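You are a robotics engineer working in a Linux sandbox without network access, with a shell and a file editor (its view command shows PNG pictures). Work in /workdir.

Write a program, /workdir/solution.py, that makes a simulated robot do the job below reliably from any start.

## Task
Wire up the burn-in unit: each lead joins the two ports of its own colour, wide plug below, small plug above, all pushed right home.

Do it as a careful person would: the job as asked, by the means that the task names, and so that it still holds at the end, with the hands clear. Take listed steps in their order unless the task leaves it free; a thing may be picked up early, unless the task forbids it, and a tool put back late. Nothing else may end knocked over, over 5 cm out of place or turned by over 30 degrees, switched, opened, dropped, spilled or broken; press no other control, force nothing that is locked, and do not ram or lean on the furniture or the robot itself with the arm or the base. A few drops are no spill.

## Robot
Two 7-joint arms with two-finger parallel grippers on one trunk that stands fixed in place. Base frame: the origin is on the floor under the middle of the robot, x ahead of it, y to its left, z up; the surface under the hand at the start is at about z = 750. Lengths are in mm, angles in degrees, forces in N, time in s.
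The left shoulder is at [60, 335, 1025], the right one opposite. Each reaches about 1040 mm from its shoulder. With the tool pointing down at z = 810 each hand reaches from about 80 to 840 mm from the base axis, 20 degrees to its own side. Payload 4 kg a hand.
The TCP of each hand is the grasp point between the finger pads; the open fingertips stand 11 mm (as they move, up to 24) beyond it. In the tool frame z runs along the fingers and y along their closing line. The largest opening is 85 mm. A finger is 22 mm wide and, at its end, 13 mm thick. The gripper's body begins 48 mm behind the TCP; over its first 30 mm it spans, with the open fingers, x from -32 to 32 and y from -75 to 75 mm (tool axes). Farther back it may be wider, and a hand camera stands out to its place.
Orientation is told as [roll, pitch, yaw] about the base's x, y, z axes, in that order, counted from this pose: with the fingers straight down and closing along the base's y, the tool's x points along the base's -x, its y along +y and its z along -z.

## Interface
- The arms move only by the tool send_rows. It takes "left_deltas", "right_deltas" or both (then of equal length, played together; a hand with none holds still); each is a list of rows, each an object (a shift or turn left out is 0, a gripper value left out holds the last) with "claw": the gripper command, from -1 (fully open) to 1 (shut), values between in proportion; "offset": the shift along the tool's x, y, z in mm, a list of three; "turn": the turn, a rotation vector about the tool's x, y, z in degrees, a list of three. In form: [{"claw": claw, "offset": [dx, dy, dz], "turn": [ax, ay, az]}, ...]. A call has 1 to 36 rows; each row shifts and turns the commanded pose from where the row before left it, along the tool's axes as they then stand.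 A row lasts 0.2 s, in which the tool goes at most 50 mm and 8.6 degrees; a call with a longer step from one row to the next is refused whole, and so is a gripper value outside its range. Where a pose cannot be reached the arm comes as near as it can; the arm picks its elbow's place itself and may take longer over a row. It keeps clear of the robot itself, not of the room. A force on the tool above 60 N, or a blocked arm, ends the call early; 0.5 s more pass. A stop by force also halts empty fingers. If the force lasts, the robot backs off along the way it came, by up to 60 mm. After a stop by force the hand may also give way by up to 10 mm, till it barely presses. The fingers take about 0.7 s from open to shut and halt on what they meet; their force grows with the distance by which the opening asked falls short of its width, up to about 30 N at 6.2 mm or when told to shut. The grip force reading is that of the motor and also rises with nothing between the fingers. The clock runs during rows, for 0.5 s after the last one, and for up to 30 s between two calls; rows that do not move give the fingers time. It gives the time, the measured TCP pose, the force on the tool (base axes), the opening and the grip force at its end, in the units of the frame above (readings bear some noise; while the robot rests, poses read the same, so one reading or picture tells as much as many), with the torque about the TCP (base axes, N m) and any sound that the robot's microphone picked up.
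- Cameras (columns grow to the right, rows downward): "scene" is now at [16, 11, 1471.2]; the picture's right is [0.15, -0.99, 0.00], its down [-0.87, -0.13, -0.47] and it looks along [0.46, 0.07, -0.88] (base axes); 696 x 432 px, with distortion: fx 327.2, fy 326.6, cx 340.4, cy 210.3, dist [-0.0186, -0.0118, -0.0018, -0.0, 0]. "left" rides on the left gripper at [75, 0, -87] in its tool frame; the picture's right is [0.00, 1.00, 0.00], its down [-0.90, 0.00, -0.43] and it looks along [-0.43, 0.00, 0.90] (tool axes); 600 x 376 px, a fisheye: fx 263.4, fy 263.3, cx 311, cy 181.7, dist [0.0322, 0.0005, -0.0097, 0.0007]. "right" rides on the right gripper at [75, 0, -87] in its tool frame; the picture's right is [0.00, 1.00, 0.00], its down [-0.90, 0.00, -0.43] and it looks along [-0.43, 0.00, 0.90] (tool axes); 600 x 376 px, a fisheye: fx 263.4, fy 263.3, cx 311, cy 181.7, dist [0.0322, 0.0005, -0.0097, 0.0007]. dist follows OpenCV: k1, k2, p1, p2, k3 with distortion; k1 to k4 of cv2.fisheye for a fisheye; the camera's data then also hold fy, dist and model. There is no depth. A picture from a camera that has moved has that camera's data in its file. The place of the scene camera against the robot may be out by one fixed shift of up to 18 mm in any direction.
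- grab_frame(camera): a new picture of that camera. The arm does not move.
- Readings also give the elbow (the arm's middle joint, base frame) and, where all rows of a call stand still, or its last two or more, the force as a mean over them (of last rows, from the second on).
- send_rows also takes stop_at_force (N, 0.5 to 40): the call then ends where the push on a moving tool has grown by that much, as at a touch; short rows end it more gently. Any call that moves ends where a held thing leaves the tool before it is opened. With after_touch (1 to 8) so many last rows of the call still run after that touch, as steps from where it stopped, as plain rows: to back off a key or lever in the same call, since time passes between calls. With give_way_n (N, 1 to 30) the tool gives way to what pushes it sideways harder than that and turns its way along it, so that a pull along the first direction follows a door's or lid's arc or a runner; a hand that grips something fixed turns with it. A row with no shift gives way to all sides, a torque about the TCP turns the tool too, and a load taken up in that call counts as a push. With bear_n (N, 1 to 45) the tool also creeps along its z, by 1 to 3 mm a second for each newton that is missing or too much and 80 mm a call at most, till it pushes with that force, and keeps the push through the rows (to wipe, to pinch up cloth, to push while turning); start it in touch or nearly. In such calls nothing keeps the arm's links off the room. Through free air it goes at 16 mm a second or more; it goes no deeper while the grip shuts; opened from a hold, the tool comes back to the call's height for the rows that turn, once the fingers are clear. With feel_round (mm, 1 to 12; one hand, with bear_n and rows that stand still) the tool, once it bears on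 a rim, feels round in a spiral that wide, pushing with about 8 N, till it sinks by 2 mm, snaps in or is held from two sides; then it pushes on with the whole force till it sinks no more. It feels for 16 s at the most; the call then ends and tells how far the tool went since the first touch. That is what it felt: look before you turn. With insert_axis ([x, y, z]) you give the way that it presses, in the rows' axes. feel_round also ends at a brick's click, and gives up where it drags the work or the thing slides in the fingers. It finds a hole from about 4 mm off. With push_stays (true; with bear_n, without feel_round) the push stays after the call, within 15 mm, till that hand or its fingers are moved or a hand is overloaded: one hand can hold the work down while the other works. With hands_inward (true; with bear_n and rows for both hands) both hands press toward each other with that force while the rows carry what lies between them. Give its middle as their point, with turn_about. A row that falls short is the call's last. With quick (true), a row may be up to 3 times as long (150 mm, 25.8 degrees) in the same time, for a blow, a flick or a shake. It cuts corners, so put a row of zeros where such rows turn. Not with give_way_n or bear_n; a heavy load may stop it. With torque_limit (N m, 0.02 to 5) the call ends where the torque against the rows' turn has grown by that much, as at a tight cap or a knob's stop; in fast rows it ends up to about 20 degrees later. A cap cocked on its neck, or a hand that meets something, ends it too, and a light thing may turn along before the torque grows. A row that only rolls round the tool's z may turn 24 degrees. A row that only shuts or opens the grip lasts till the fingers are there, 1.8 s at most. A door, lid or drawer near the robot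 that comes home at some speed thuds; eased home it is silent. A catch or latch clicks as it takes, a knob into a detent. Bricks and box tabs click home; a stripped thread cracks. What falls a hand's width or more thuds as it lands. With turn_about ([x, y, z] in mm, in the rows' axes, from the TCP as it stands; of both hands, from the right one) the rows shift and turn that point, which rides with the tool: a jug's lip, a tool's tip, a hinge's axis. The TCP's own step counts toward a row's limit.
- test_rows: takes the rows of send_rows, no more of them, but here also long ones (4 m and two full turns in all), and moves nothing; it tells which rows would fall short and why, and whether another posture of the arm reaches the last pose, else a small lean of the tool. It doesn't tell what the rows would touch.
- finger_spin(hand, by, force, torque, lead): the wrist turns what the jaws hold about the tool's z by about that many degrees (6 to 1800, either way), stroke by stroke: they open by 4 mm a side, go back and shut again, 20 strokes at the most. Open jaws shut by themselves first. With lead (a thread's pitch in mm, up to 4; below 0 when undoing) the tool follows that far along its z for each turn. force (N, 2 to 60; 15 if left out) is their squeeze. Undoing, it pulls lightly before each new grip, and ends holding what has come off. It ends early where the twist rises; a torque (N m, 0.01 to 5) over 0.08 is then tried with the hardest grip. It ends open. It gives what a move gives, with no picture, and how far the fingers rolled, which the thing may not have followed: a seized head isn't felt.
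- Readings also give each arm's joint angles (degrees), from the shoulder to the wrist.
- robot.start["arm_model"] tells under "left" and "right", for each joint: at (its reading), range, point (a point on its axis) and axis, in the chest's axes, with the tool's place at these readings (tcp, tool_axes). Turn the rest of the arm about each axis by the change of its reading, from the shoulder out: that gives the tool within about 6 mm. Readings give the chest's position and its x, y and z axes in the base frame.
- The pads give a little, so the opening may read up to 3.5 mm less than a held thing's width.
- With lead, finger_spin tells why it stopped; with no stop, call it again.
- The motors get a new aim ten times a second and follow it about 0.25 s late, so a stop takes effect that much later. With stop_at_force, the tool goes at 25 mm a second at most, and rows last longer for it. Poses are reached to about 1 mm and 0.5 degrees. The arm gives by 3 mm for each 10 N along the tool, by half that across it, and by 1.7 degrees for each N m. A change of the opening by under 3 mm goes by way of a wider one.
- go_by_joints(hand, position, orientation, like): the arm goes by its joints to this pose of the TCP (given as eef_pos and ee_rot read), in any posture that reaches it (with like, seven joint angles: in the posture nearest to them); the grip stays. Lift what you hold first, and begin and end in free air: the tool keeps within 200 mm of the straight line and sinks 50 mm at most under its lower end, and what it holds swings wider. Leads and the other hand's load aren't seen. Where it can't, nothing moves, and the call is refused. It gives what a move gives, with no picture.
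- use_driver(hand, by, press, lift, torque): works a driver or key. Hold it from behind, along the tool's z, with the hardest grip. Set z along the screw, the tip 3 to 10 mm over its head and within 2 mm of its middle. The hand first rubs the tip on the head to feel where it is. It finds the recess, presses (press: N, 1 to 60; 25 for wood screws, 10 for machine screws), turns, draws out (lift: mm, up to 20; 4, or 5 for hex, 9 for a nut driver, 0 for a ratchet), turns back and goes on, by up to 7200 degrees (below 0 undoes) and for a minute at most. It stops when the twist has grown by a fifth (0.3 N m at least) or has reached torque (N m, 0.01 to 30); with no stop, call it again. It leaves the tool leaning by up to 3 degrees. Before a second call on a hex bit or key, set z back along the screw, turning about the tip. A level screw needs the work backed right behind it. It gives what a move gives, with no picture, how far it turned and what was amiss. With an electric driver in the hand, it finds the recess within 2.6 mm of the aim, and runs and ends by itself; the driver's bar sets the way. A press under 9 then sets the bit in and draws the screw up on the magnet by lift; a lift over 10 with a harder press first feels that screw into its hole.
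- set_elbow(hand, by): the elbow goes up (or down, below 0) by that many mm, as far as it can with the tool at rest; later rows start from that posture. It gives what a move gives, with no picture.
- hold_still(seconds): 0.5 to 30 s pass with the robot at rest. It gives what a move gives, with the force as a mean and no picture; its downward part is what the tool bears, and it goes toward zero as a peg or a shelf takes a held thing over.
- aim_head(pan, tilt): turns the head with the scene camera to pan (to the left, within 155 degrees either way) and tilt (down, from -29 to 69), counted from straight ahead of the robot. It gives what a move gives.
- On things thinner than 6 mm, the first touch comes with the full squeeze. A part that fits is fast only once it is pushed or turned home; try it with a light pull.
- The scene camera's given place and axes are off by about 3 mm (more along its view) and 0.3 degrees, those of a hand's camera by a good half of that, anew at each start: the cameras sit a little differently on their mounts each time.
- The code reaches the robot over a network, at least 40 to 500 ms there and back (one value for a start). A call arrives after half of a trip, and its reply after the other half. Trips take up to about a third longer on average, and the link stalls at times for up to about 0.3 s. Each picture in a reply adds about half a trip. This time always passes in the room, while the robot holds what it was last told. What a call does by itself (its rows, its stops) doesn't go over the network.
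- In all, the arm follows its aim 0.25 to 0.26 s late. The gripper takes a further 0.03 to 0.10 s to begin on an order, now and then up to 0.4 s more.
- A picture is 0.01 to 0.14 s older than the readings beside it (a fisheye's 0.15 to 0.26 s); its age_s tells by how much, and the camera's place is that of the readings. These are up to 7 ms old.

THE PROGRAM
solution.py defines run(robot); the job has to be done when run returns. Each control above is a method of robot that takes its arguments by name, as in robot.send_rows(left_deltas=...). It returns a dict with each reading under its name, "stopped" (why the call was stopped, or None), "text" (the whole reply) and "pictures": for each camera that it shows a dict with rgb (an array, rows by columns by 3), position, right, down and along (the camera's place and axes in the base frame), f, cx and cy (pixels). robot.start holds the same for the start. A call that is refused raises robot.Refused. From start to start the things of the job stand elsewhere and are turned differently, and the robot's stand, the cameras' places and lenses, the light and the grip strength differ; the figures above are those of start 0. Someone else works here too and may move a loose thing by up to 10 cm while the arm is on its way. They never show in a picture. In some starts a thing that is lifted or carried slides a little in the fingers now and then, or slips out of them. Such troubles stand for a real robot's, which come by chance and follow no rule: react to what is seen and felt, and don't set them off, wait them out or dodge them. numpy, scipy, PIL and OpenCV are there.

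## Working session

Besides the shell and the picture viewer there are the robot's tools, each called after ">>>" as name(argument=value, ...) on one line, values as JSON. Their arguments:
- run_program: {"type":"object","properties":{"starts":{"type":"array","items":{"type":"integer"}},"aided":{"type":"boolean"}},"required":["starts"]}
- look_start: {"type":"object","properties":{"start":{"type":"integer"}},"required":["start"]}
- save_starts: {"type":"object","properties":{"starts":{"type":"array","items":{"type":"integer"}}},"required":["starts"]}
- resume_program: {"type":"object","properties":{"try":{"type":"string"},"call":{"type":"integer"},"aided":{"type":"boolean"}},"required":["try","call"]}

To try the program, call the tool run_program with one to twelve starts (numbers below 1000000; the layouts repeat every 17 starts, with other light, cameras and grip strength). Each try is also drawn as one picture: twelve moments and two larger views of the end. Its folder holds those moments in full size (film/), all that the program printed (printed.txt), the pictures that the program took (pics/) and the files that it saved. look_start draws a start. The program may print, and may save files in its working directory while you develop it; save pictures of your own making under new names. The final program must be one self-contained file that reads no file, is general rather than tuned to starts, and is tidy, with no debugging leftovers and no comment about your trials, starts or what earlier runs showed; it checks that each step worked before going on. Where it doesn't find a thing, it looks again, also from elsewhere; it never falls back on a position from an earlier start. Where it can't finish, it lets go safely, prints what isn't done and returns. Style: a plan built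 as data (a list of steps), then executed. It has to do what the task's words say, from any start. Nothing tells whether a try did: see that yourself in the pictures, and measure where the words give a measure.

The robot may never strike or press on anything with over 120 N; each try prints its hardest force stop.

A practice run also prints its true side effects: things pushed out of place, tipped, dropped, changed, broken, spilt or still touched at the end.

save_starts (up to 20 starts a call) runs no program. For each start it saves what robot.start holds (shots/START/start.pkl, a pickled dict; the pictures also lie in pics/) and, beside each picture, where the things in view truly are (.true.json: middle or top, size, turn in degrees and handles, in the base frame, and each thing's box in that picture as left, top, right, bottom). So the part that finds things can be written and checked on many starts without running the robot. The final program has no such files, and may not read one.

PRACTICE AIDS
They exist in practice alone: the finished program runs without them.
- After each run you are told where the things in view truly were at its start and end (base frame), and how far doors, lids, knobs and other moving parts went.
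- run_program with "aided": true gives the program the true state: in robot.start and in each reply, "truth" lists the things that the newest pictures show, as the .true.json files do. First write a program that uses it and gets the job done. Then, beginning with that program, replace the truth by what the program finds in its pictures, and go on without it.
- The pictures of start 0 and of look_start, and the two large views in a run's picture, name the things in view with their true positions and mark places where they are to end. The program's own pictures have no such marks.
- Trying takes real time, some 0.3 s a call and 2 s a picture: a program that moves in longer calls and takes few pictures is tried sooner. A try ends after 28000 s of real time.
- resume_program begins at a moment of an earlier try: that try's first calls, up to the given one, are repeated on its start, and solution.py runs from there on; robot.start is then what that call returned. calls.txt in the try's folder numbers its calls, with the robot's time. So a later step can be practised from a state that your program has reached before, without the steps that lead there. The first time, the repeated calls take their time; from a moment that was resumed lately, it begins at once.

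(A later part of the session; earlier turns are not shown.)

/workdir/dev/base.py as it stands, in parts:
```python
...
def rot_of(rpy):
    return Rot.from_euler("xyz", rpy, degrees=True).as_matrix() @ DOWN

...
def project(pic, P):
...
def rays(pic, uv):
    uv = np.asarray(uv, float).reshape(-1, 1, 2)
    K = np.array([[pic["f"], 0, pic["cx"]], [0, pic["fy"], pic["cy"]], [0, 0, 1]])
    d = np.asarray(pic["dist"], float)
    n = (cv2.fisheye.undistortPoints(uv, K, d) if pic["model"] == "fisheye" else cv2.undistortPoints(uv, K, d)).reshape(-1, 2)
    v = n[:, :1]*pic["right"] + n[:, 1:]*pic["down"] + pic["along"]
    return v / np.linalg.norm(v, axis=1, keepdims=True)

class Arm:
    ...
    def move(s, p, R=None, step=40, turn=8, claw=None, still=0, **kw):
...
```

```bash
cd /workdir; ls -R runs/003_start0 | head -60; cat runs/003_start0/calls.txt | cut -c1-250; grep -v "^\[{" runs/003_start0/printed.txt | cut -c1-600 | head -50
```

```text
runs/003_start0:
calls.txt
film
film.png
log.pkl
pics
printed.txt
solution.py

runs/003_start0/film:
00_0s.png
01_0s.png
02_6s.png
03_6s.png
04_11s.png
05_11s.png
06_22s.png
07_22s.png
08_28s.png
09_28s.png
10_28s.png
11_28s.png

runs/003_start0/pics:
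000_left.json
000_left.png
000_right.json
000_right.png
000_scene.json
000_scene.png
004_left.json
004_left.png
006_left.json
006_left.png
009_left.json
009_left.png
011_left.json
011_left.png
013_left.json
013_left.png
016_left.json
016_left.png
018_left.json
018_left.png
021_left.json
021_left.png
1 3.4 s send_rows
2 5.9 s send_rows
3 6.2 s grab_frame
4 8.3 s send_rows
5 8.6 s grab_frame
6 11.1 s send_rows
7 11.3 s grab_frame
8 13.1 s send_rows
9 13.4 s grab_frame
10 15.2 s send_rows
11 15.5 s grab_frame
12 22.0 s send_rows
13 22.3 s grab_frame
14 24.5 s send_rows
15 24.9 s grab_frame
16 27.7 s send_rows
17 28.0 s grab_frame
['red test lead', 'red wide plug', 'red small plug', 'black test lead', 'black wide plug', 'black small plug', 'white test lead', 'white wide plug', 'white small plug', 'orange test lead', 'orange wide plug', 'orange small plug', 'yellow test lead', 'yellow wide plug', 'yellow small plug', 'purple test lead']
clock: 3.4
left_eef_pos: [373.7, 267.5, 1153.2]
left_ee_rot: [0.0, 0.0, 0.1]
left_force: [-0.3, -0.2, -0.2]
left_torque: [0.01, -0.03, 0.01]
left_width: 85.1
left_grasp_force: 0.1
left_joint angles: [1.4, 1.1, -9.9, 85.8, 0.2, 93.1, 168.7]
left_elbow: [66.6, 337.3, 1444.0]
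right_eef_pos: [349.9, -329.6, 1079.2]
right_ee_rot: [0.1, 0.0, 0.1]
right_force: [0.8, 0.0, -0.2]
right_torque: [-0.05, 0.0, 0.0]
right_width: 85.1
right_grasp_force: 0.0
right_joint angles: [50.4, -5.6, 46.4, 104.2, 4.1, 79.8, 175.2]
right_elbow: [44.2, -362.1, 1444.4]
right joints allow a turn about the tool's z of: [350.0, 0.0]
chest position: [-0.1, -0.1, 1024.9]
chest axes: [[1.0, 0.0, 0.0], [0.0, 1.0, 0.0], [0.0, 0.0, 1.0]]
head pan, tilt: [8.7, 62.0] ['stopped', 'text', 'clock', 'left_eef_pos', 'left_ee_rot', 'left_force', 'left_torque', 'left_width', 'left_grasp_force', 'left_joint angles', 'left_elbow', 'right_eef_pos', 'right_ee_rot', 'right_force', 'right_torque', 'right_width', 'right_grasp_force', 'right_joint angles', 'right_elbow', "right joints allow a turn about the tool's z of", 'chest position', 'chest axes', 'head pan, tilt', 'truth', 'pictures'] []
clock: 5.9
left_eef_pos: [400.2, 230.1, 950.2]
left_ee_rot: [0.0, 0.0, 0.1]
left_force: [-0.4, -0.2, 0.8]
left_mean force: [0.39, -0.4, -0.87]
left_torque: [0.0, 0.0, 0.03]
left_width: 85.1
left_grasp_force: 0.1
left_joint angles: [5.6, 13.5, -12.8, 110.7, 3.6, 56.2, 159.9]
left_elbow: [156.5, 322.7, 1434.0]
right_eef_pos: [350.0, -329.7, 1079.3]
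right_ee_rot: [0.0, 0.0, 0.0]
right_force: [0.6, -0.3, 0.4]
right_mean force: [-0.25, 0.36, 0.02]
right_torque: [0.01, -0.01, 0.02]
right_width: 85.1
right_grasp_force: 0.1
right_joint angles: [50.3, -5.6, 46.2, 104.1, 4.1, 79.8, 175.1]
right_elbow: [44.2, -362.1, 1444.4]
left joints allow a turn about the tool's z of: [20.0, -360.0]
chest position: [-0.1, -0.1, 1024.9]
chest axes: [[1.0, 0.0, 0.0], [0.0, 1.0, 0.0], [0.0, 0.0, 1.0]]
head pan, tilt: [8.7, 62.0]
taken dict_keys(['stopped', 'text', 'taken', 'truth', 'pictures'])
clock: 8.3
left_eef_pos: [399.9, 230.1, 799.1]
left_ee_rot: [0.0, 0.0, 0.0]
left_force: [-0.5, 0.7, -0.1]
```

View /workdir/runs/003_start0/film.png

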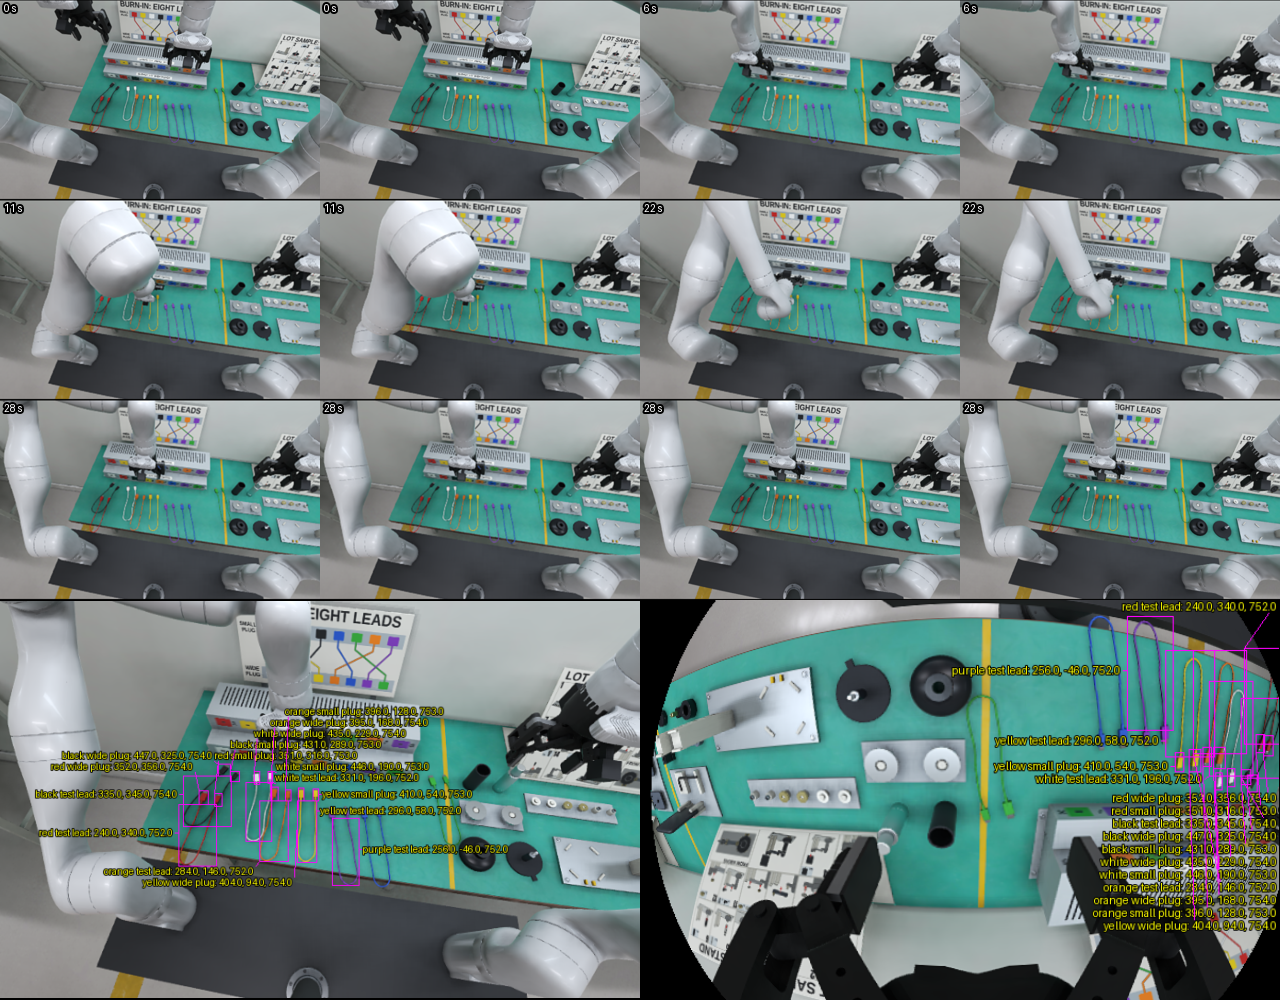

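```bash
cd /workdir; python3 -c "
import cv2,numpy as np,glob,pickle
fs=sorted(glob.glob('runs/003_start0/pics/0*_left.png'))[1:]
ims=[cv2.imread(f)[::-1,::-1] for f in fs]
rows=[np.hstack(ims[j:j+2]) for j in range(0,len(ims),2)]
cv2.imwrite('v/a.png',np.vstack(rows))
for r,g in pickle.load(open('runs/003_start0/log.pkl','rb')):
    print(r['left_eef_pos'],r['left_ee_rot'],r['left_joint angles'],r['stopped'],[t['name'] for t in g['truth']])
print(r['text'])
"
```

```text
[400.2, 230.1, 950.2] [0.0, 0.0, 0.1] [5.6, 13.5, -12.8, 110.7, 3.6, 56.2, 159.9] None ['red test lead', 'red wide plug', 'red small plug', 'black test lead', 'black wide plug', 'black small plug', 'white test lead', 'white wide plug', 'white small plug', 'orange test lead', 'orange wide plug', 'orange small plug', 'yellow test lead', 'yellow wide plug', 'yellow small plug', 'purple test lead']
[399.9, 230.1, 799.1] [0.0, 0.0, 0.0] [9.8, 30.6, -8.5, 122.6, 9.4, 27.4, 154.4] None ['red test lead', 'red wide plug', 'red small plug', 'black test lead', 'black wide plug', 'black small plug', 'white test lead', 'white wide plug', 'white small plug', 'orange test lead', 'orange wide plug', 'orange small plug', 'yellow test lead', 'yellow wide plug', 'yellow small plug', 'purple test lead']
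[440.2, 99.4, 800.1] [-0.1, -29.9, 0.3] [72.3, 38.9, 37.2, 130.8, 12.9, -5.4, 120.6] None ['red test lead', 'red wide plug', 'red small plug', 'black test lead', 'black wide plug', 'black small plug', 'white test lead', 'white wide plug', 'white small plug', 'orange test lead', 'orange wide plug', 'orange small plug', 'yellow test lead', 'yellow wide plug', 'yellow small plug', 'purple test lead']
[475.0, 100.2, 808.4] [0.2, -29.3, -0.1] [64.8, 37.6, 33.0, 125.4, 16.5, -1.1, 121.9] None ['red test lead', 'red wide plug', 'red small plug', 'black test lead', 'black wide plug', 'black small plug', 'white test lead', 'white wide plug', 'white small plug', 'orange test lead', 'orange wide plug', 'orange small plug', 'yellow test lead', 'yellow wide plug', 'yellow small plug', 'purple test lead']
[480.5, 99.3, 880.5] [0.0, -29.9, 0.3] [67.2, 27.1, 35.5, 121.9, 13.0, 11.7, 129.5] None ['red test lead', 'red wide plug', 'red small plug', 'black test lead', 'black wide plug', 'black small plug', 'white test lead', 'white wide plug', 'white small plug', 'orange test lead', 'orange wide plug', 'orange small plug', 'yellow test lead', 'yellow wide plug', 'yellow small plug', 'purple test lead']
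[450.5, 99.5, 880.0] [-0.3, -55.2, 0.2] [25.8, 46.3, -47.1, 139.0, 111.9, 82.2, 19.3] None ['red test lead', 'red wide plug', 'red small plug', 'black test lead', 'black wide plug', 'black small plug', 'white test lead', 'white wide plug', 'white small plug', 'orange test lead', 'orange wide plug', 'orange small plug', 'yellow test lead', 'yellow wide plug', 'yellow small plug', 'purple test lead']
[450.3, -60.0, 880.9] [-0.1, -55.2, 0.1] [40.4, 52.5, -46.5, 112.0, 102.1, 83.2, 35.0] None ['red test lead', 'red wide plug', 'red small plug', 'black test lead', 'black wide plug', 'black small plug', 'white test lead', 'white wide plug', 'white small plug', 'orange test lead', 'orange wide plug', 'orange small plug', 'yellow test lead', 'yellow wide plug', 'yellow small plug', 'purple test lead']
[401.0, 99.5, 950.5] [-0.1, -0.2, -0.2] [-12.2, 45.8, -82.2, 99.8, 46.8, 77.6, 100.7] None ['red test lead', 'red wide plug', 'red small plug', 'black test lead', 'black wide plug', 'black small plug', 'white test lead', 'white wide plug', 'white small plug', 'orange test lead', 'orange wide plug', 'orange small plug', 'yellow test lead', 'yellow wide plug', 'yellow small plug', 'purple test lead']
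clock: 27.7
left_eef_pos: [401.0, 99.5, 950.5]
left_ee_rot: [-0.1, -0.2, -0.2]
left_force: [-0.3, 0.9, 0.0]
left_mean force: [-0.25, 0.44, 0.7]
left_torque: [0.02, 0.02, 0.01]
left_width: 85.1
left_grasp_force: 0.0
left_joint angles: [-12.2, 45.8, -82.2, 99.8, 46.8, 77.6, 100.7]
left_elbow: [347.2, 402.7, 1325.8]
right_eef_pos: [350.1, -329.6, 1079.3]
right_ee_rot: [0.0, 0.0, 0.1]
right_force: [1.2, -0.5, 0.7]
right_mean force: [-0.09, -0.02, 0.23]
right_torque: [0.02, -0.01, -0.02]
right_width: 85.1
right_grasp_force: 0.2
right_joint angles: [50.3, -5.6, 46.2, 104.1, 4.1, 79.8, 175.1]
right_elbow: [44.2, -362.1, 1444.4]
left joints allow a turn about the tool's z of: [100.0, -320.0]
chest position: [-0.1, -0.1, 1024.9]
chest axes: [[1.0, 0.0, 0.0], [0.0, 1.0, 0.0], [0.0, 0.0, 1.0]]
head pan, tilt: [8.7, 62.0]
```

View /workdir/v/a.png

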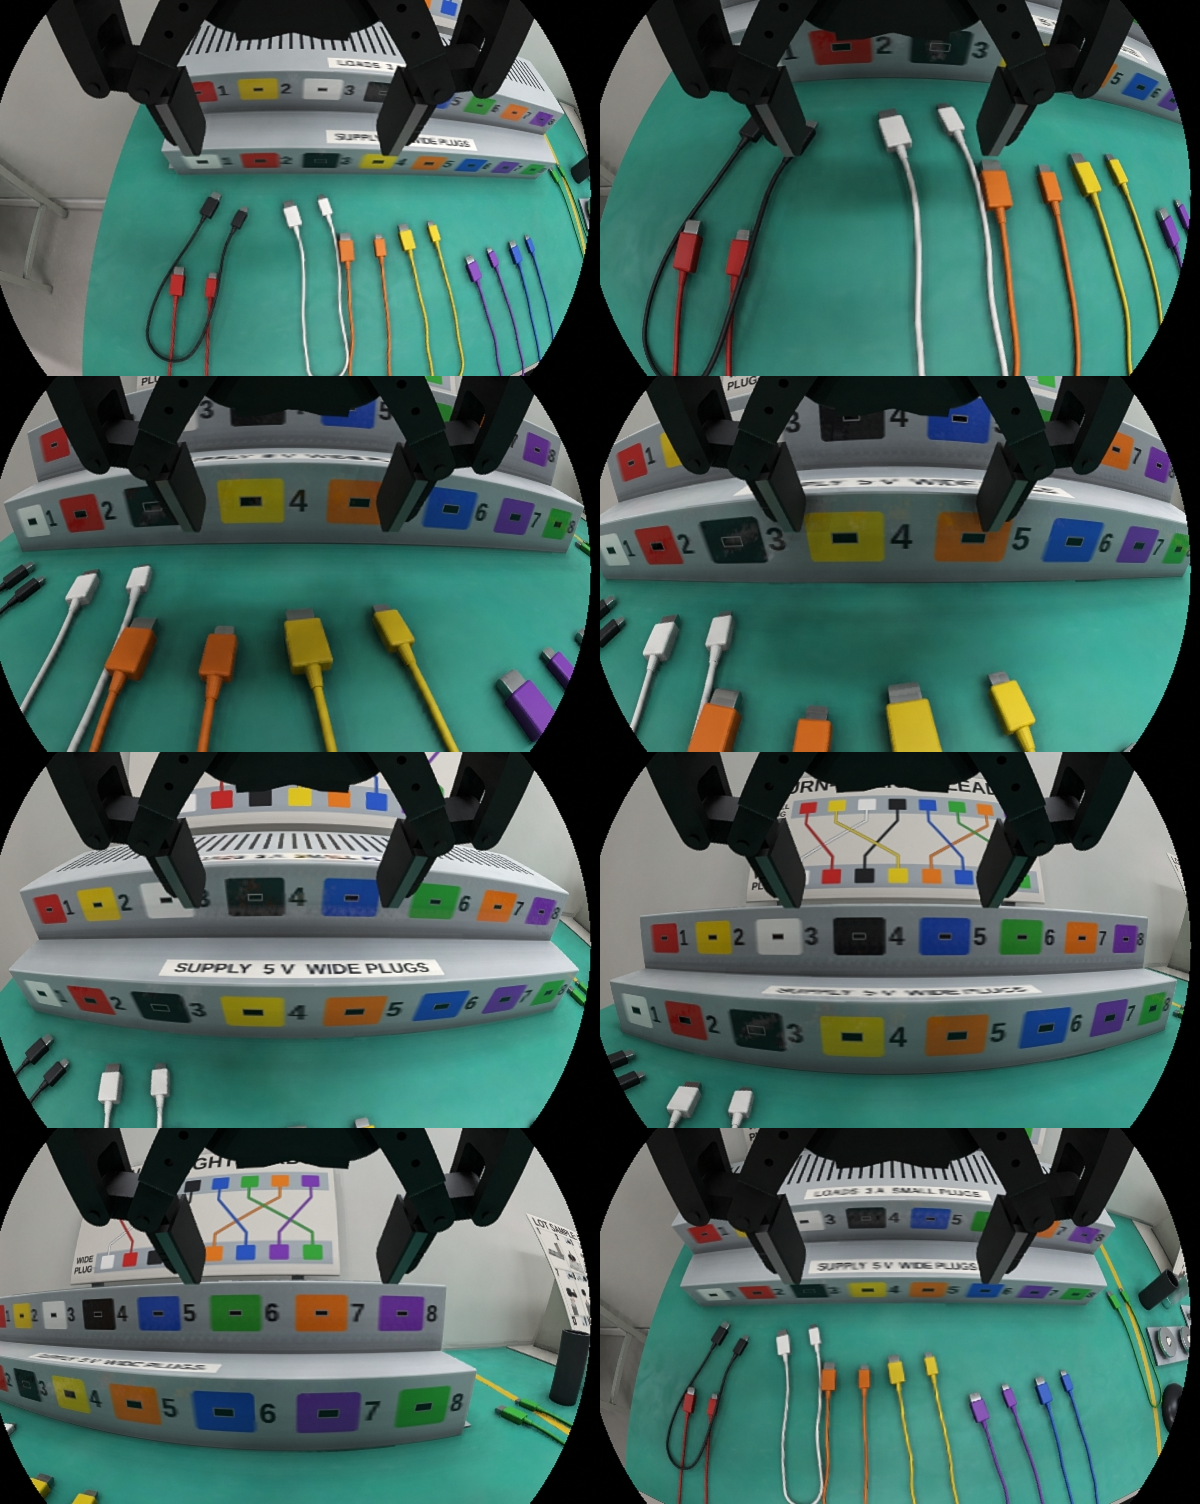

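```bash
cd /workdir; cat > dev/tri.py <<'EOF'
import sys; sys.path.insert(0,'dev')
from base import *
log=pickle.load(open('runs/003_start0/log.pkl','rb'))
pics=[g['pictures']['left'] for r,g in log]
def tri(obs):
    A=np.zeros((3,3));b=np.zeros(3)
    for i,u,v in obs:
        d=rays(pics[i],[[599-u,375-v]])[0]; M=np.eye(3)-np.outer(d,d); A+=M;b+=M@pics[i]['position']
    P=np.linalg.solve(A,b)
    return P.round(1),[ (project(pics[i],P)[0]-[599-u,375-v]).round(1) for i,u,v in obs]
print('low yellow',tri([(0,378,161),(2,250,501-376),(3,845-600,538-376),(4,253,1012-752),(5,851-600,1036-752),(6,70,1394-1128),(7,868-600,1290-1128)]))
print('low orange',tri([(0,429,162),(2,356,502-376),(3,973-600,538-376),(4,355,1011-752),(5,956-600,1036-752),(6,134,1404-1128),(7,927-600,1290-1128)]))
print('low white',tri([(0,202,161),(2,33,521-376),(4,42,993-752),(5,636-600,1010-752)]))
print('low green',tri([(2,557,524-376),(4,549,993-752),(5,1148-600,1009-752),(6,423,1407-1128)]))
print('up black',tri([(3,851-600,418-376),(4,255,897-752),(5,859-600,937-752),(6,98,1314-1128),(7,866-600,1218-1128)]))
print('up red',tri([(2,54,444-376),(3,631-600,463-376),(4,50,908-752),(5,665-600,938-752)]))
print('up purple',tri([(2,537,450-376),(4,541,911-752),(5,1126-600,939-752),(6,402,1313-1128)]))
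print('low top left corner',tri([(0,163,147),(4,8,970-752),(5,610-600,987-752)]))
print('up top left corner',tri([(4,20,890-752),(5,640-600,916-752)]))
print('up top right corner',tri([(4,569,893-752),(5,1148-600,918-752),(6,446,1286-1128)]))
print('up bot right corner',tri([(4,549,937-752),(5,1143-600,965-752),(6,442,1350-1128)]))
print('low top right corner',tri([(4,579,974-752),(5,1176-600,984-752),(6,476,1372-1128)]))
EOF
python3 dev/tri.py
```

```text
low yellow (array([490.6, 123.7, 781.3]), [array([ 0.2, -0.3]), array([-1.3,  0.4]), array([-0.1,  0.5]), array([ 0. , -0.2]), array([-1.4, -1. ]), array([ 0.9, -0.3]), array([0.8, 0.9])])
low orange (array([491.1,  54.4, 781.3]), [array([ 1. , -0.7]), array([-3.4,  0.2]), array([-0.1,  0.4]), array([ 1.3, -0.3]), array([-0.5,  0.4]), array([ 0.7, -0.4]), array([-0.1,  1.2])])
low white (array([491.1, 333.2, 780.7]), [array([-0.1,  0.2]), array([0.5, 0.1]), array([0.2, 0.1]), array([-0.4, -0.5])])
low green (array([ 492.7, -156. ,  780.6]), [array([ 0.6, -0.2]), array([2.2, 1. ]), array([-3.4,  0.7]), array([ 0.8, -0.4])])
up black (array([546.4, 123.9, 840.4]), [array([-0.7,  0.9]), array([-0.1, -0.4]), array([0.1, 0.2]), array([ 0.3, -0.9]), array([0.3, 0.4])])
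up red (array([548.4, 335.5, 840.4]), [array([-0.5, -0.3]), array([-0.5,  0.8]), array([ 0.5, -0.3]), array([ 0.5, -0.1])])
up purple (array([ 546.7, -156.7,  841.3]), [array([-0.1,  0.4]), array([-0.2, -0.4]), array([0.5, 0.4]), array([-0.3, -0.7])])
low top left corner (array([493.5, 378.6, 802.7]), [array([ 1.4, -3.1]), array([-2.2, -0.6]), array([-0.7,  3.6])])
up top left corner (array([547.6, 377.1, 865.7]), [array([0.3, 0. ]), array([-0.2, -0.1])])
up top right corner (array([ 547.5, -200.9,  866.7]), [array([ 0.2, -0.5]), array([0.1, 0.5]), array([-0.2, -0.1])])
up bot right corner (array([ 550.6, -204.3,  808.2]), [array([-0.8, -0.4]), array([ 0.9, -1.1]), array([-0.1,  1.5])])
low top right corner (array([ 489.1, -197.6,  804.5]), [array([0.8, 0.7]), array([-1.1,  1.4]), array([ 0.4, -2.4])])
```

```bash
cd /workdir; python3 -c "
import pickle,json
log=pickle.load(open('runs/003_start0/log.pkl','rb'))
print(log[3][0]['left_mean force'])
for i in range(17):
    d=json.load(open('shots/%d/pics/000_scene.true.json'%i))
    s=pickle.load(open('shots/%d/start.pkl'%i,'rb'))
    print(i,s['chest position'],s['left_eef_pos'],s['right_eef_pos'],[(t['centre'],t['yaw']+90) for t in d['things'] if 'wide' in t['name']])
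"
cat dev/base.py > solution.py; cat >> solution.py <<'EOF'

def claw(w): return float(np.clip(1 - 2*w/85, -1, 1))
def run(robot):
    import time
    L = Arm(robot, "left"); Rr = Arm(robot, "right")
    log = []
    def show(tag, r):
        print(tag, r["clock"], r["left_eef_pos"], r["left_ee_rot"], r.get("left_mean force", r["left_force"]), r["left_torque"], r["left_width"], r["left_grasp_force"], r["stopped"], r.get("sound"), [l for l in r["text"].split("\n") if not l.startswith(("left", "right", "chest", "head", "clock"))])
    def look(tag, cam="left"):
        g = robot.grab_frame(camera=cam); log.append((tag, L.last, g))
        print("   ", [(t["name"], t["centre"], t.get("yaw"), t.get("tilt")) for t in g["truth"] if t["name"].startswith("yellow") and "plug" in t["name"]])
        return {t["name"]: t for t in g["truth"]}
    Rr.move([350, -330, 1080])
    L.move([400, 94, 900]); 
    for w in (60, 40, 26, 10, 0):
        show("w%d" % w, L.move(L.p, claw=claw(w), still=3))
    look("shut")
    L.move([440, 10, 790])
    show("touch", L.move([440, 10, 765], step=2, stop_at_force=3))
    show("touch", L.move(L.p, still=3))
    L.move([440, 10, 800], claw=claw(26), still=3)
    show("touch26", L.move([440, 10, 765], step=2, stop_at_force=3))
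    show("touch26", L.move(L.p, still=3))
    L.move([440, 10, 820])
    for name, port, back, shell in (("yellow wide plug", [491, 124, 780.7], 8.5, 16.5), ("yellow small plug", [547, 264.5, 840.5], 7.5, 14)):
        T = look("find")[name]
        yaw = T["yaw"] + 90; a = np.array([np.cos(np.radians(yaw)), np.sin(np.radians(yaw)), 0])
        g = np.array(T["centre"]) - back*a
        L.move([g[0], g[1], max(L.p[2], 830)], rot_of([0,0,yaw]), claw=claw(26))
        L.move([g[0], g[1], 800], still=2); look("above")
        show("down", L.move([g[0], g[1], 775], step=10, still=3)); look("down")
        show("grip", L.move(L.p, claw=1, still=4)); look("grip")
        dz = L.p[2] - T["centre"][2]
        show("lift", L.move(L.p+[0,0,port[2]-750+10], step=15, still=2)); look("lift"); look("lift", "scene")
        pre = np.array([port[0]-back-shell-15, port[1], port[2]+dz])
        show("pre", L.move(pre, rot_of([0,0,0]), step=20, still=3)); look("pre")
        show("pre2", L.move(pre+[12,0,0], step=5, still=3)); look("pre2")
        for k in range(9):
            r = L.move(L.p+[2,0,0], still=3); show("in", r)
            if abs(r["left_mean force"][0]) > 20: break
        look("in")
        show("open", L.move(L.p, claw=claw(30), still=4))
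        show("up", L.move(L.p+[-10,0,90], step=20, still=2)); look("up"); look("up", "scene")
    pickle.dump(log, open("log.pkl", "wb"))
EOF
```

```text
[-8.51, -1.37, -2.26]
0 [-0.1, -0.1, 1024.9] [373.7, 267.7, 1153.2] [374.3, -39.1, 1080.7] [([352.0, 356.0, 754.0], -2.0), ([447.0, 325.0, 754.0], -23.0), ([435.0, 229.0, 754.0], 15.0), ([395.0, 168.0, 754.0], 1.0), ([404.0, 94.0, 754.0], 8.0)]
1 [0.0, -0.0, 1024.7] [420.8, 185.2, 1153.1] [437.1, -142.5, 1049.2] [([456.0, 354.0, 754.0], -6.0), ([461.0, 236.0, 754.0], -16.0), ([450.0, 131.0, 754.0], -11.0), ([447.0, 52.0, 754.0], -2.0), ([437.0, -40.0, 754.0], 1.0)]
2 [0.2, -0.0, 1024.7] [423.3, 179.2, 1109.6] [471.3, -270.8, 1084.5] [([458.0, 262.0, 754.0], 27.0), ([463.0, 182.0, 754.0], 1.0), ([489.0, 85.0, 754.0], -18.0), ([453.0, -2.0, 754.0], -4.0), ([448.0, -79.0, 754.0], -4.0)]
3 [-0.0, -0.2, 1024.9] [392.5, 239.3, 1145.8] [448.5, -99.5, 1123.1] [([472.0, 418.0, 754.0], 1.0), ([541.0, 355.0, 754.0], -32.0), ([498.0, 265.0, 754.0], 4.0), ([485.0, 132.0, 754.0], -6.0), ([540.0, 111.0, 754.0], 20.0)]
4 [-0.1, -0.0, 1024.8] [435.1, 148.0, 1119.4] [474.8, -264.9, 1079.7] [([559.0, 263.0, 754.0], 13.0), ([497.0, 153.0, 754.0], 22.0), ([590.0, 99.0, 754.0], -17.0), ([535.0, 5.0, 754.0], 24.0), ([575.0, -96.0, 754.0], 1.0)]
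5 [0.1, 0.1, 1024.9] [389.0, 245.9, 1110.4] [370.3, -66.0, 1140.7] [([505.0, 373.0, 754.0], -7.0), ([447.0, 281.0, 754.0], -13.0), ([423.0, 218.0, 754.0], 215.0), ([491.0, 144.0, 754.0], 0.0), ([476.0, 9.0, 754.0], 0.0)]
6 [-0.1, 0.1, 1024.7] [430.9, 330.5, 1122.7] [435.8, -146.4, 1117.1] [([434.0, 342.0, 754.0], -20.0), ([472.0, 286.0, 754.0], -26.0), ([451.0, 201.0, 754.0], 13.0), ([481.0, 111.0, 754.0], 11.0), ([488.0, 14.0, 754.0], 13.0)]
7 [0.1, -0.1, 1024.7] [434.9, 325.8, 1121.1] [439.0, -136.8, 1060.3] [([362.0, 362.0, 754.0], -34.0), ([381.0, 275.0, 754.0], 28.0), ([355.0, 158.0, 754.0], -4.0), ([448.0, 143.0, 754.0], -10.0), ([410.0, 5.0, 754.0], -29.0)]
8 [-0.1, -0.1, 1024.7] [461.0, 287.8, 1101.2] [448.7, -100.2, 1100.0] [([427.0, 334.0, 754.0], 24.0), ([406.0, 236.0, 754.0], -6.0), ([382.0, 127.0, 754.0], 29.0), ([427.0, 49.0, 754.0], 10.0), ([402.0, -34.0, 754.0], 30.0)]
9 [-0.1, 0.0, 1024.9] [437.6, 141.2, 1057.8] [399.1, -228.9, 1127.6] [([539.0, 289.0, 754.0], 3.0), ([542.0, 211.0, 754.0], 2.0), ([513.0, 93.0, 754.0], -24.0), ([478.0, -26.0, 754.0], 18.0), ([548.0, -93.0, 754.0], -1.0)]
10 [-0.0, 0.1, 1024.8] [415.2, 197.7, 1132.2] [422.6, -181.3, 1134.5] [([432.0, 296.0, 754.0], -3.0), ([443.0, 204.0, 754.0], -13.0), ([370.0, 91.0, 754.0], 14.0), ([440.0, 64.0, 754.0], 8.0), ([420.0, -97.0, 754.0], -6.0)]
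11 [0.1, 0.0, 1024.8] [436.5, 450.0, 1114.8] [372.0, -56.7, 1129.7] [([429.0, 409.0, 754.0], 0.0), ([363.0, 316.0, 754.0], 27.0), ([449.0, 294.0, 754.0], -2.0), ([415.0, 164.0, 754.0], -21.0), ([395.0, 77.0, 754.0], -11.0)]
12 [-0.2, -0.1, 1024.7] [435.1, 325.3, 1109.8] [439.6, -135.1, 1113.2] [([410.0, 261.0, 754.0], 4.0), ([492.0, 278.0, 754.0], -16.0), ([415.0, 182.0, 754.0], 16.0), ([479.0, 98.0, 754.0], 13.0), ([477.0, 3.0, 754.0], 1.0)]
13 [-0.0, 0.0, 1024.7] [384.1, 252.9, 1152.3] [354.4, -125.7, 1154.6] [([396.0, 373.0, 754.0], 29.0), ([403.0, 215.0, 754.0], -6.0), ([477.0, 205.0, 754.0], 2.0), ([469.0, 88.0, 754.0], 6.0), ([467.0, 25.0, 754.0], -13.0)]
14 [0.0, -0.1, 1024.8] [443.2, 122.6, 1089.6] [453.0, -300.4, 1060.2] [([387.0, 201.0, 754.0], 5.0), ([312.0, 18.0, 754.0], 5.0), ([449.0, 36.0, 754.0], -11.0), ([426.0, -44.0, 754.0], 2.0), ([438.0, -142.0, 754.0], -22.0)]
15 [-0.0, 0.0, 1024.8] [401.6, 223.5, 1144.8] [415.8, -196.5, 1139.7] [([484.0, 348.0, 754.0], 3.0), ([478.0, 213.0, 754.0], -26.0), ([463.0, 129.0, 754.0], 1.0), ([432.0, -9.0, 754.0], -1.0), ([489.0, -47.0, 754.0], 15.0)]
16 [0.1, 0.0, 1024.7] [444.6, 116.6, 1086.4] [418.4, -190.8, 1100.4] [([518.0, 285.0, 754.0], -15.0), ([480.0, 181.0, 754.0], -16.0), ([495.0, 100.0, 754.0], -19.0), ([496.0, -9.0, 754.0], -22.0), ([479.0, -96.0, 754.0], 20.0)]
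```

>>> run_program(starts=[0], aided=true)

```text
start 0: the program ran to its end; ended at 109 s after 73 calls; force stops 0; side effects: none; picture: runs/004_start0/film.png
truly, at the start (base frame, mm): red test lead middle [240.0, 340.0, 752.0]; red wide plug middle [352.0, 356.0, 754.0], turned -92.0 degrees; red small plug middle [351.0, 316.0, 753.0], turned -92.0 degrees; black test lead middle [335.0, 345.0, 754.0]; black wide plug middle [447.0, 325.0, 754.0], turned -113.0 degrees; black small plug middle [431.0, 289.0, 753.0], turned -113.0 degrees; white test lead middle [331.0, 196.0, 752.0]; white wide plug middle [435.0, 229.0, 754.0], turned -75.0 degrees; white small plug middle [446.0, 190.0, 753.0], turned -75.0 degrees; orange test lead middle [284.0, 146.0, 752.0]; orange wide plug middle [395.0, 168.0, 754.0], turned -89.0 degrees; orange small plug middle [396.0, 128.0, 753.0], turned -89.0 degrees; yellow test lead middle [296.0, 58.0, 752.0]; yellow wide plug middle [404.0, 94.0, 754.0], turned -82.0 degrees; yellow small plug middle [410.0, 54.0, 753.0], turned -82.0 degrees; purple test lead middle [256.0, -46.0, 752.0]
truly, at the end (base frame, mm): red test lead middle [240.0, 340.0, 752.0]; red wide plug middle [352.0, 356.0, 754.0], turned -92.0 degrees; red small plug middle [351.0, 316.0, 753.0], turned -92.0 degrees; black test lead middle [335.0, 345.0, 754.0]; black wide plug middle [447.0, 325.0, 754.0], turned -113.0 degrees; black small plug middle [431.0, 289.0, 753.0], turned -113.0 degrees; white test lead middle [331.0, 196.0, 752.0]; white wide plug middle [435.0, 229.0, 754.0], turned -75.0 degrees; white small plug middle [446.0, 190.0, 753.0], turned -75.0 degrees; orange test lead middle [284.0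, 146.0, 752.0]; orange wide plug middle [395.0, 168.0, 754.0], turned -89.0 degrees; orange small plug middle [396.0, 128.0, 753.0], turned -89.0 degrees; yellow test lead middle [427.0, 218.0, 792.0]; yellow wide plug middle [482.0, 125.0, 782.0], turned -90.0 degrees; yellow small plug middle [538.0, 265.0, 842.0], turned -90.0 degrees; purple test lead middle [256.0, -46.0, 752.0]
llow wide plug', [482.0, 125.0, 782.0], -90.0, 90), ('yellow small plug', [430.0, 39.0, 754.0], -115.0, 90)]
lift 80.2 [423.4, 42.5, 875.6] [-0.1, 0.0, -25.3] [-0.23, 0.09, -0.43] [0.0, 0.02, -0.01] 12.3 29.8 None None []
    [('yellow wide plug', [482.0, 125.0, 782.0], -90.0, 90), ('yellow small plug', [430.0, 39.0, 854.0], -115.0, 90)]
    [('yellow wide plug', [482.0, 125.0, 782.0], -90.0, 90), ('yellow small plug', [430.0, 39.0, 854.0], -115.0, 90)]
pre 85.0 [510.9, 264.5, 862.3] [0.0, 0.0, -0.2] [0.3, 0.37, -0.01] [0.01, -0.02, 0.0] 12.3 29.7 None None []
    [('yellow wide plug', [482.0, 125.0, 782.0], -90.0, 90), ('yellow small plug', [518.0, 265.0, 841.0], -90.0, 90)]
pre2 87.5 [523.0, 264.7, 863.1] [-0.1, 0.0, -0.2] [-0.8, -0.47, 1.48] [-0.02, -0.01, -0.02] 12.3 30.1 None None []
    [('yellow wide plug', [482.0, 125.0, 782.0], -90.0, 90), ('yellow small plug', [530.0, 265.0, 842.0], -90.0, 91)]
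in 89.7 [524.2, 265.2, 863.0] [0.0, 0.1, -0.2] [-2.43, -0.22, 0.97] [0.01, 0.03, -0.03] 12.3 29.8 None None []
in 91.3 [525.2, 264.9, 863.1] [0.0, 0.3, -0.2] [-5.73, 0.55, 3.35] [0.0, 0.06, 0.0] 12.3 30.3 None None []
in 92.9 [526.0, 264.7, 863.1] [0.0, 0.4, -0.2] [-7.12, 0.41, 3.72] [-0.02, 0.02, -0.02] 12.3 29.7 None None []
in 94.5 [526.9, 265.2, 863.2] [0.0, 0.5, -0.2] [-9.61, 0.62, 4.78] [-0.01, 0.09, -0.02] 12.3 29.8 None None []
in 96.1 [529.7, 265.1, 863.0] [0.0, 0.4, -0.2] [-8.06, 0.35, 4.55] [0.02, 0.08, 0.01] 12.3 29.6 None None ['heard: snap']
in 97.7 [530.5, 265.2, 863.2] [0.0, 0.6, -0.2] [-8.52, 0.38, 3.46] [0.01, 0.1, 0.02] 12.3 29.6 None None []
in 99.3 [530.8, 265.1, 863.2] [0.1, 1.0, -0.2] [-13.08, 0.62, 5.56] [0.03, 0.18, 0.02] 12.3 30.0 None None []
in 101.0 [530.8, 265.1, 863.3] [0.1, 1.1, -0.2] [-16.15, 1.51, 7.04] [0.07, 0.22, 0.06] 12.3 29.7 None None []
in 102.6 [531.0, 265.1, 863.3] [0.1, 1.4, -0.2] [-19.04, 1.13, 6.22] [0.04, 0.26, 0.05] 12.3 30.0 None None []
    [('yellow wide plug', [482.0, 125.0, 782.0], -90.0, 90), ('yellow small plug', [538.0, 265.0, 842.0], -90.0, 89)]
open 105.9 [531.0, 265.1, 863.4] [0.1, 1.4, -0.2] [-0.21, 0.04, -0.23] [0.04, 0.02, -0.04] 30.1 0.0 None None []
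up 108.1 [530.5, 264.6, 952.7] [-0.2, 0.1, -0.2] [-0.14, -0.16, 0.49] [0.01, -0.03, -0.04] 30.1 0.0 None None []
    [('yellow wide plug', [482.0, 125.0, 782.0], -90.0, 90), ('yellow small plug', [538.0, 265.0, 842.0], -90.0, 90)]
    [('yellow wide plug', [482.0, 125.0, 782.0], -90.0, 90), ('yellow small plug', [538.0, 265.0, 842.0], -90.0, 90)]
```

```bash
cd /workdir; cat runs/004*/printed.txt
```

```text
w60 8.0 [400.6, 95.1, 899.5] [0.0, 0.0, 0.1] [-0.08, -0.15, -0.21] [0.0, -0.02, -0.03] 60.5 0.1 None None []
w40 10.0 [400.6, 95.1, 899.5] [0.0, 0.0, 0.1] [0.04, -0.03, 0.16] [-0.02, 0.01, -0.03] 40.2 0.0 None None []
w26 11.8 [400.6, 95.1, 899.5] [0.0, 0.0, 0.1] [0.17, 0.08, -0.11] [0.0, 0.01, 0.0] 26.7 0.0 None None []
w10 13.6 [400.6, 95.1, 899.5] [0.0, 0.0, 0.1] [-0.13, -0.09, -0.04] [0.0, 0.01, -0.01] 10.0 0.0 None None []
w0 15.5 [400.6, 95.1, 899.5] [0.0, 0.0, 0.1] [0.01, 0.03, -0.16] [-0.01, -0.01, -0.04] 0.0 22.3 None None []
    [('yellow wide plug', [404.0, 94.0, 754.0], -82.0, 90), ('yellow small plug', [410.0, 54.0, 753.0], -82.0, 90)]
touch 20.6 [440.5, 9.9, 774.0] [0.0, 0.0, 0.1] [-0.1, 0.2, 0.5] [0.01, -0.03, 0.0] 0.0 21.7 stopped in row 11 (left hand): the force on the tool changed by as much as was asked; the commanded pose now lies on the row's line, as far along as the tool got None ["stopped in row 11 (left hand): the force on the tool changed by as much as was asked; the commanded pose now lies on the row's line, as far along as the tool got"]
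touch 22.2 [440.6, 9.7, 774.0] [0.0, 0.0, 0.1] [-0.07, 0.02, 0.1] [0.01, -0.03, -0.02] 0.0 21.6 None None []
touch26 27.8 [439.7, 9.8, 773.9] [0.0, 0.0, 0.1] [0.2, 0.3, 0.1] [-0.01, -0.02, 0.0] 25.9 0.0 stopped in row 16 (left hand): the force on the tool changed by as much as was asked; the commanded pose now lies on the row's line, as far along as the tool got None ["stopped in row 16 (left hand): the force on the tool changed by as much as was asked; the commanded pose now lies on the row's line, as far along as the tool got"]
touch26 29.4 [439.8, 9.7, 773.9] [0.0, 0.0, 0.1] [-0.15, 0.2, 0.02] [0.0, 0.02, 0.02] 25.9 0.0 None None []
    [('yellow wide plug', [404.0, 94.0, 754.0], -82.0, 90), ('yellow small plug', [410.0, 54.0, 753.0], -82.0, 90)]
    [('yellow wide plug', [404.0, 94.0, 754.0], -82.0, 90), ('yellow small plug', [410.0, 54.0, 753.0], -82.0, 90)]
down 36.7 [396.0, 93.1, 775.3] [0.0, -0.1, 7.8] [-0.06, 0.1, -0.04] [0.0, 0.03, -0.02] 25.9 0.1 None None []
    [('yellow wide plug', [404.0, 94.0, 754.0], -82.0, 90), ('yellow small plug', [410.0, 54.0, 753.0], -82.0, 90)]
grip 39.2 [396.0, 93.0, 775.4] [0.0, -0.1, 7.8] [0.07, 0.22, -0.09] [0.0, 0.01, 0.0] 16.0 29.9 None None []
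    [('yellow wide plug', [404.0, 94.0, 754.0], -82.0, 90), ('yellow small plug', [410.0, 54.0, 753.0], -82.0, 90)]
lift 41.4 [395.8, 93.2, 815.4] [0.0, -0.1, 7.8] [-0.12, -0.04, 0.14] [0.02, 0.0, -0.02] 16.0 29.4 None None []
    [('yellow wide plug', [404.0, 94.0, 794.0], -82.0, 90), ('yellow small plug', [410.0, 54.0, 753.0], -82.0, 90)]
    [('yellow wide plug', [404.0, 94.0, 794.0], -82.0, 90), ('yellow small plug', [410.0, 54.0, 753.0], -82.0, 90)]
pre 44.5 [450.9, 124.0, 802.4] [0.0, -0.1, 0.0] [0.34, 0.44, 0.0] [0.02, 0.0, 0.0] 16.0 29.7 None None []
    [('yellow wide plug', [459.0, 124.0, 781.0], -90.0, 90), ('yellow small plug', [412.0, 53.0, 753.0], -84.0, 90)]
pre2 47.0 [463.1, 124.1, 802.7] [0.0, -0.1, 0.0] [-0.15, -0.02, -0.02] [0.03, 0.01, -0.01] 16.0 29.4 None None []
    [('yellow wide plug', [471.0, 124.0, 781.0], -90.0, 90), ('yellow small plug', [423.0, 45.0, 753.0], -107.0, 90)]
in 49.1 [465.0, 124.1, 802.3] [0.0, -0.2, 0.0] [0.1, 0.24, -0.15] [0.02, 0.0, 0.01] 16.0 30.0 None None []
in 50.7 [466.0, 124.0, 803.0] [0.0, -0.1, -0.1] [-2.3, 0.67, 2.45] [0.03, 0.01, 0.01] 16.0 29.9 None None []
in 52.3 [467.4, 124.7, 803.0] [0.0, 0.0, -0.1] [-4.17, 0.37, 3.51] [0.0, 0.01, -0.03] 16.0 29.4 None None []
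in 54.0 [468.1, 124.6, 803.2] [0.1, 0.2, -0.1] [-6.37, 0.8, 5.08] [-0.01, 0.03, 0.0] 16.0 30.1 None None []
in 55.6 [469.0, 124.9, 803.1] [0.2, 0.1, -0.1] [-7.74, 1.75, 6.93] [0.04, 0.02, 0.02] 16.0 29.3 None None []
in 57.2 [469.7, 124.8, 803.3] [0.2, 0.4, 0.0] [-10.02, 2.4, 6.16] [0.05, 0.08, 0.06] 16.0 29.5 None None []
in 58.9 [470.5, 124.9, 803.3] [0.3, 0.6, -0.1] [-12.21, 2.21, 6.83] [0.05, 0.12, 0.04] 16.0 30.2 None None []
in 60.4 [474.2, 124.8, 803.1] [0.2, 0.4, -0.1] [-10.64, 2.29, 7.64] [0.02, 0.12, 0.04] 16.0 29.9 None None ['heard: snap']
in 62.0 [474.9, 124.7, 803.4] [0.3, 0.5, -0.1] [-10.51, 2.07, 6.01] [0.02, 0.08, 0.02] 16.0 29.2 None None []
    [('yellow wide plug', [482.0, 125.0, 782.0], -90.0, 90), ('yellow small plug', [430.0, 39.0, 753.0], -115.0, 90)]
open 64.9 [474.9, 124.8, 803.4] [0.3, 0.6, 0.0] [-0.13, -0.02, -0.03] [-0.02, -0.02, -0.01] 30.0 0.1 None None []
up 67.1 [471.5, 124.3, 891.5] [-0.1, 0.0, -0.1] [-0.03, 0.0, 0.22] [-0.01, -0.02, -0.02] 30.0 0.2 None None []
    [('yellow wide plug', [482.0, 125.0, 782.0], -90.0, 90), ('yellow small plug', [430.0, 39.0, 753.0], -115.0, 90)]
    [('yellow wide plug', [482.0, 125.0, 782.0], -90.0, 90), ('yellow small plug', [430.0, 39.0, 753.0], -115.0, 90)]
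    [('yellow wide plug', [482.0, 125.0, 782.0], -90.0, 90), ('yellow small plug', [430.0, 39.0, 753.0], -115.0, 90)]
    [('yellow wide plug', [482.0, 125.0, 782.0], -90.0, 90), ('yellow small plug', [430.0, 39.0, 753.0], -115.0, 90)]
down 74.4 [423.0, 42.1, 774.9] [-0.1, 0.0, -25.3] [0.11, 0.02, 0.11] [0.0, -0.02, -0.01] 25.9 0.0 None None []
    [('yellow wide plug', [482.0, 125.0, 782.0], -90.0, 90), ('yellow small plug', [430.0, 39.0, 753.0], -115.0, 90)]
grip 77.2 [423.1, 42.1, 774.9] [-0.1, 0.0, -25.3] [0.03, 0.19, -0.09] [-0.03, -0.03, 0.01] 12.3 29.6 None None []
    [('yellow wide plug', [482.0, 125.0, 782.0], -90.0, 90), ('yellow small plug', [430.0, 39.0, 754.0], -115.0, 90)]
lift 80.2 [423.4, 42.5, 875.6] [-0.1, 0.0, -25.3] [-0.23, 0.09, -0.43] [0.0, 0.02, -0.01] 12.3 29.8 None None []
    [('yellow wide plug', [482.0, 125.0, 782.0], -90.0, 90), ('yellow small plug', [430.0, 39.0, 854.0], -115.0, 90)]
    [('yellow wide plug', [482.0, 125.0, 782.0], -90.0, 90), ('yellow small plug', [430.0, 39.0, 854.0], -115.0, 90)]
pre 85.0 [510.9, 264.5, 862.3] [0.0, 0.0, -0.2] [0.3, 0.37, -0.01] [0.01, -0.02, 0.0] 12.3 29.7 None None []
    [('yellow wide plug', [482.0, 125.0, 782.0], -90.0, 90), ('yellow small plug', [518.0, 265.0, 841.0], -90.0, 90)]
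pre2 87.5 [523.0, 264.7, 863.1] [-0.1, 0.0, -0.2] [-0.8, -0.47, 1.48] [-0.02, -0.01, -0.02] 12.3 30.1 None None []
    [('yellow wide plug', [482.0, 125.0, 782.0], -90.0, 90), ('yellow small plug', [530.0, 265.0, 842.0], -90.0, 91)]
in 89.7 [524.2, 265.2, 863.0] [0.0, 0.1, -0.2] [-2.43, -0.22, 0.97] [0.01, 0.03, -0.03] 12.3 29.8 None None []
in 91.3 [525.2, 264.9, 863.1] [0.0, 0.3, -0.2] [-5.73, 0.55, 3.35] [0.0, 0.06, 0.0] 12.3 30.3 None None []
in 92.9 [526.0, 264.7, 863.1] [0.0, 0.4, -0.2] [-7.12, 0.41, 3.72] [-0.02, 0.02, -0.02] 12.3 29.7 None None []
in 94.5 [526.9, 265.2, 863.2] [0.0, 0.5, -0.2] [-9.61, 0.62, 4.78] [-0.01, 0.09, -0.02] 12.3 29.8 None None []
in 96.1 [529.7, 265.1, 863.0] [0.0, 0.4, -0.2] [-8.06, 0.35, 4.55] [0.02, 0.08, 0.01] 12.3 29.6 None None ['heard: snap']
in 97.7 [530.5, 265.2, 863.2] [0.0, 0.6, -0.2] [-8.52, 0.38, 3.46] [0.01, 0.1, 0.02] 12.3 29.6 None None []
in 99.3 [530.8, 265.1, 863.2] [0.1, 1.0, -0.2] [-13.08, 0.62, 5.56] [0.03, 0.18, 0.02] 12.3 30.0 None None []
in 101.0 [530.8, 265.1, 863.3] [0.1, 1.1, -0.2] [-16.15, 1.51, 7.04] [0.07, 0.22, 0.06] 12.3 29.7 None None []
in 102.6 [531.0, 265.1, 863.3] [0.1, 1.4, -0.2] [-19.04, 1.13, 6.22] [0.04, 0.26, 0.05] 12.3 30.0 None None []
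    [('yellow wide plug', [482.0, 125.0, 782.0], -90.0, 90), ('yellow small plug', [538.0, 265.0, 842.0], -90.0, 89)]
open 105.9 [531.0, 265.1, 863.4] [0.1, 1.4, -0.2] [-0.21, 0.04, -0.23] [0.04, 0.02, -0.04] 30.1 0.0 None None []
up 108.1 [530.5, 264.6, 952.7] [-0.2, 0.1, -0.2] [-0.14, -0.16, 0.49] [0.01, -0.03, -0.04] 30.1 0.0 None None []
    [('yellow wide plug', [482.0, 125.0, 782.0], -90.0, 90), ('yellow small plug', [538.0, 265.0, 842.0], -90.0, 90)]
    [('yellow wide plug', [482.0, 125.0, 782.0], -90.0, 90), ('yellow small plug', [538.0, 265.0, 842.0], -90.0, 90)]
```

```bash
cd /workdir; cat > dev/mont.py <<'EOF'
import cv2,numpy as np
def mont(ims,cols,path,labels=None):
    h=max(i.shape[0] for i in ims); w=max(i.shape[1] for i in ims)
    out=np.zeros((h*((len(ims)+cols-1)//cols),w*cols,3),np.uint8)
    for k,i in enumerate(ims):
        i=np.ascontiguousarray(i).copy()
        if i.ndim==2: i=cv2.cvtColor(i,cv2.COLOR_GRAY2RGB)
        if labels: cv2.putText(i,str(labels[k]),(3,14),0,0.45,(0,0,0),3); cv2.putText(i,str(labels[k]),(3,14),0,0.45,(255,255,0),1)
        out[k//cols*h:k//cols*h+i.shape[0],k%cols*w:k%cols*w+i.shape[1]]=i
    cv2.imwrite(path,out[...,::-1])
EOF
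python3 -c "
import sys; sys.path.insert(0,'dev')
from mont import *
import pickle
log=pickle.load(open('runs/004_start0/log.pkl','rb'))
print([(i,t,list(g['pictures'])) for i,(t,r,g) in enumerate(log)])
sel=[2,3,4,5,7,8,9,10,13,15,19,21]
mont([cv2.resize(log[i][2]['pictures']['left']['rgb'][::-1,::-1][0:260,160:420],None,fx=1.5,fy=1.5,interpolation=cv2.INTER_CUBIC) for i in sel if 'left' in log[i][2]['pictures']],4,'v/a.png',[log[i][0] for i in sel if 'left' in log[i][2]['pictures']])
mont([cv2.resize(g['pictures']['scene']['rgb'][50:320,170:450],None,fx=2.2,fy=2.2,interpolation=cv2.INTER_CUBIC) for t,r,g in log if 'scene' in g['pictures']],2,'v/b.png')
print(log[9][1].keys())
"
```

```text
[(0, 'shut', ['left']), (1, 'find', ['left']), (2, 'above', ['left']), (3, 'down', ['left']), (4, 'grip', ['left']), (5, 'lift', ['left']), (6, 'lift', ['scene']), (7, 'pre', ['left']), (8, 'pre2', ['left']), (9, 'in', ['left']), (10, 'up', ['left']), (11, 'up', ['scene']), (12, 'find', ['left']), (13, 'above', ['left']), (14, 'down', ['left']), (15, 'grip', ['left']), (16, 'lift', ['left']), (17, 'lift', ['scene']), (18, 'pre', ['left']), (19, 'pre2', ['left']), (20, 'in', ['left']), (21, 'up', ['left']), (22, 'up', ['scene'])]
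dict_keys(['stopped', 'text', 'clock', 'left_eef_pos', 'left_ee_rot', 'left_force', 'left_mean force', 'left_torque', 'left_width', 'left_grasp_force', 'left_joint angles', 'left_elbow', 'right_eef_pos', 'right_ee_rot', 'right_force', 'right_mean force', 'right_torque', 'right_width', 'right_grasp_force', 'right_joint angles', 'right_elbow', "left joints allow a turn about the tool's z of", 'chest position', 'chest axes', 'head pan, tilt', 'truth', 'pictures'])
```

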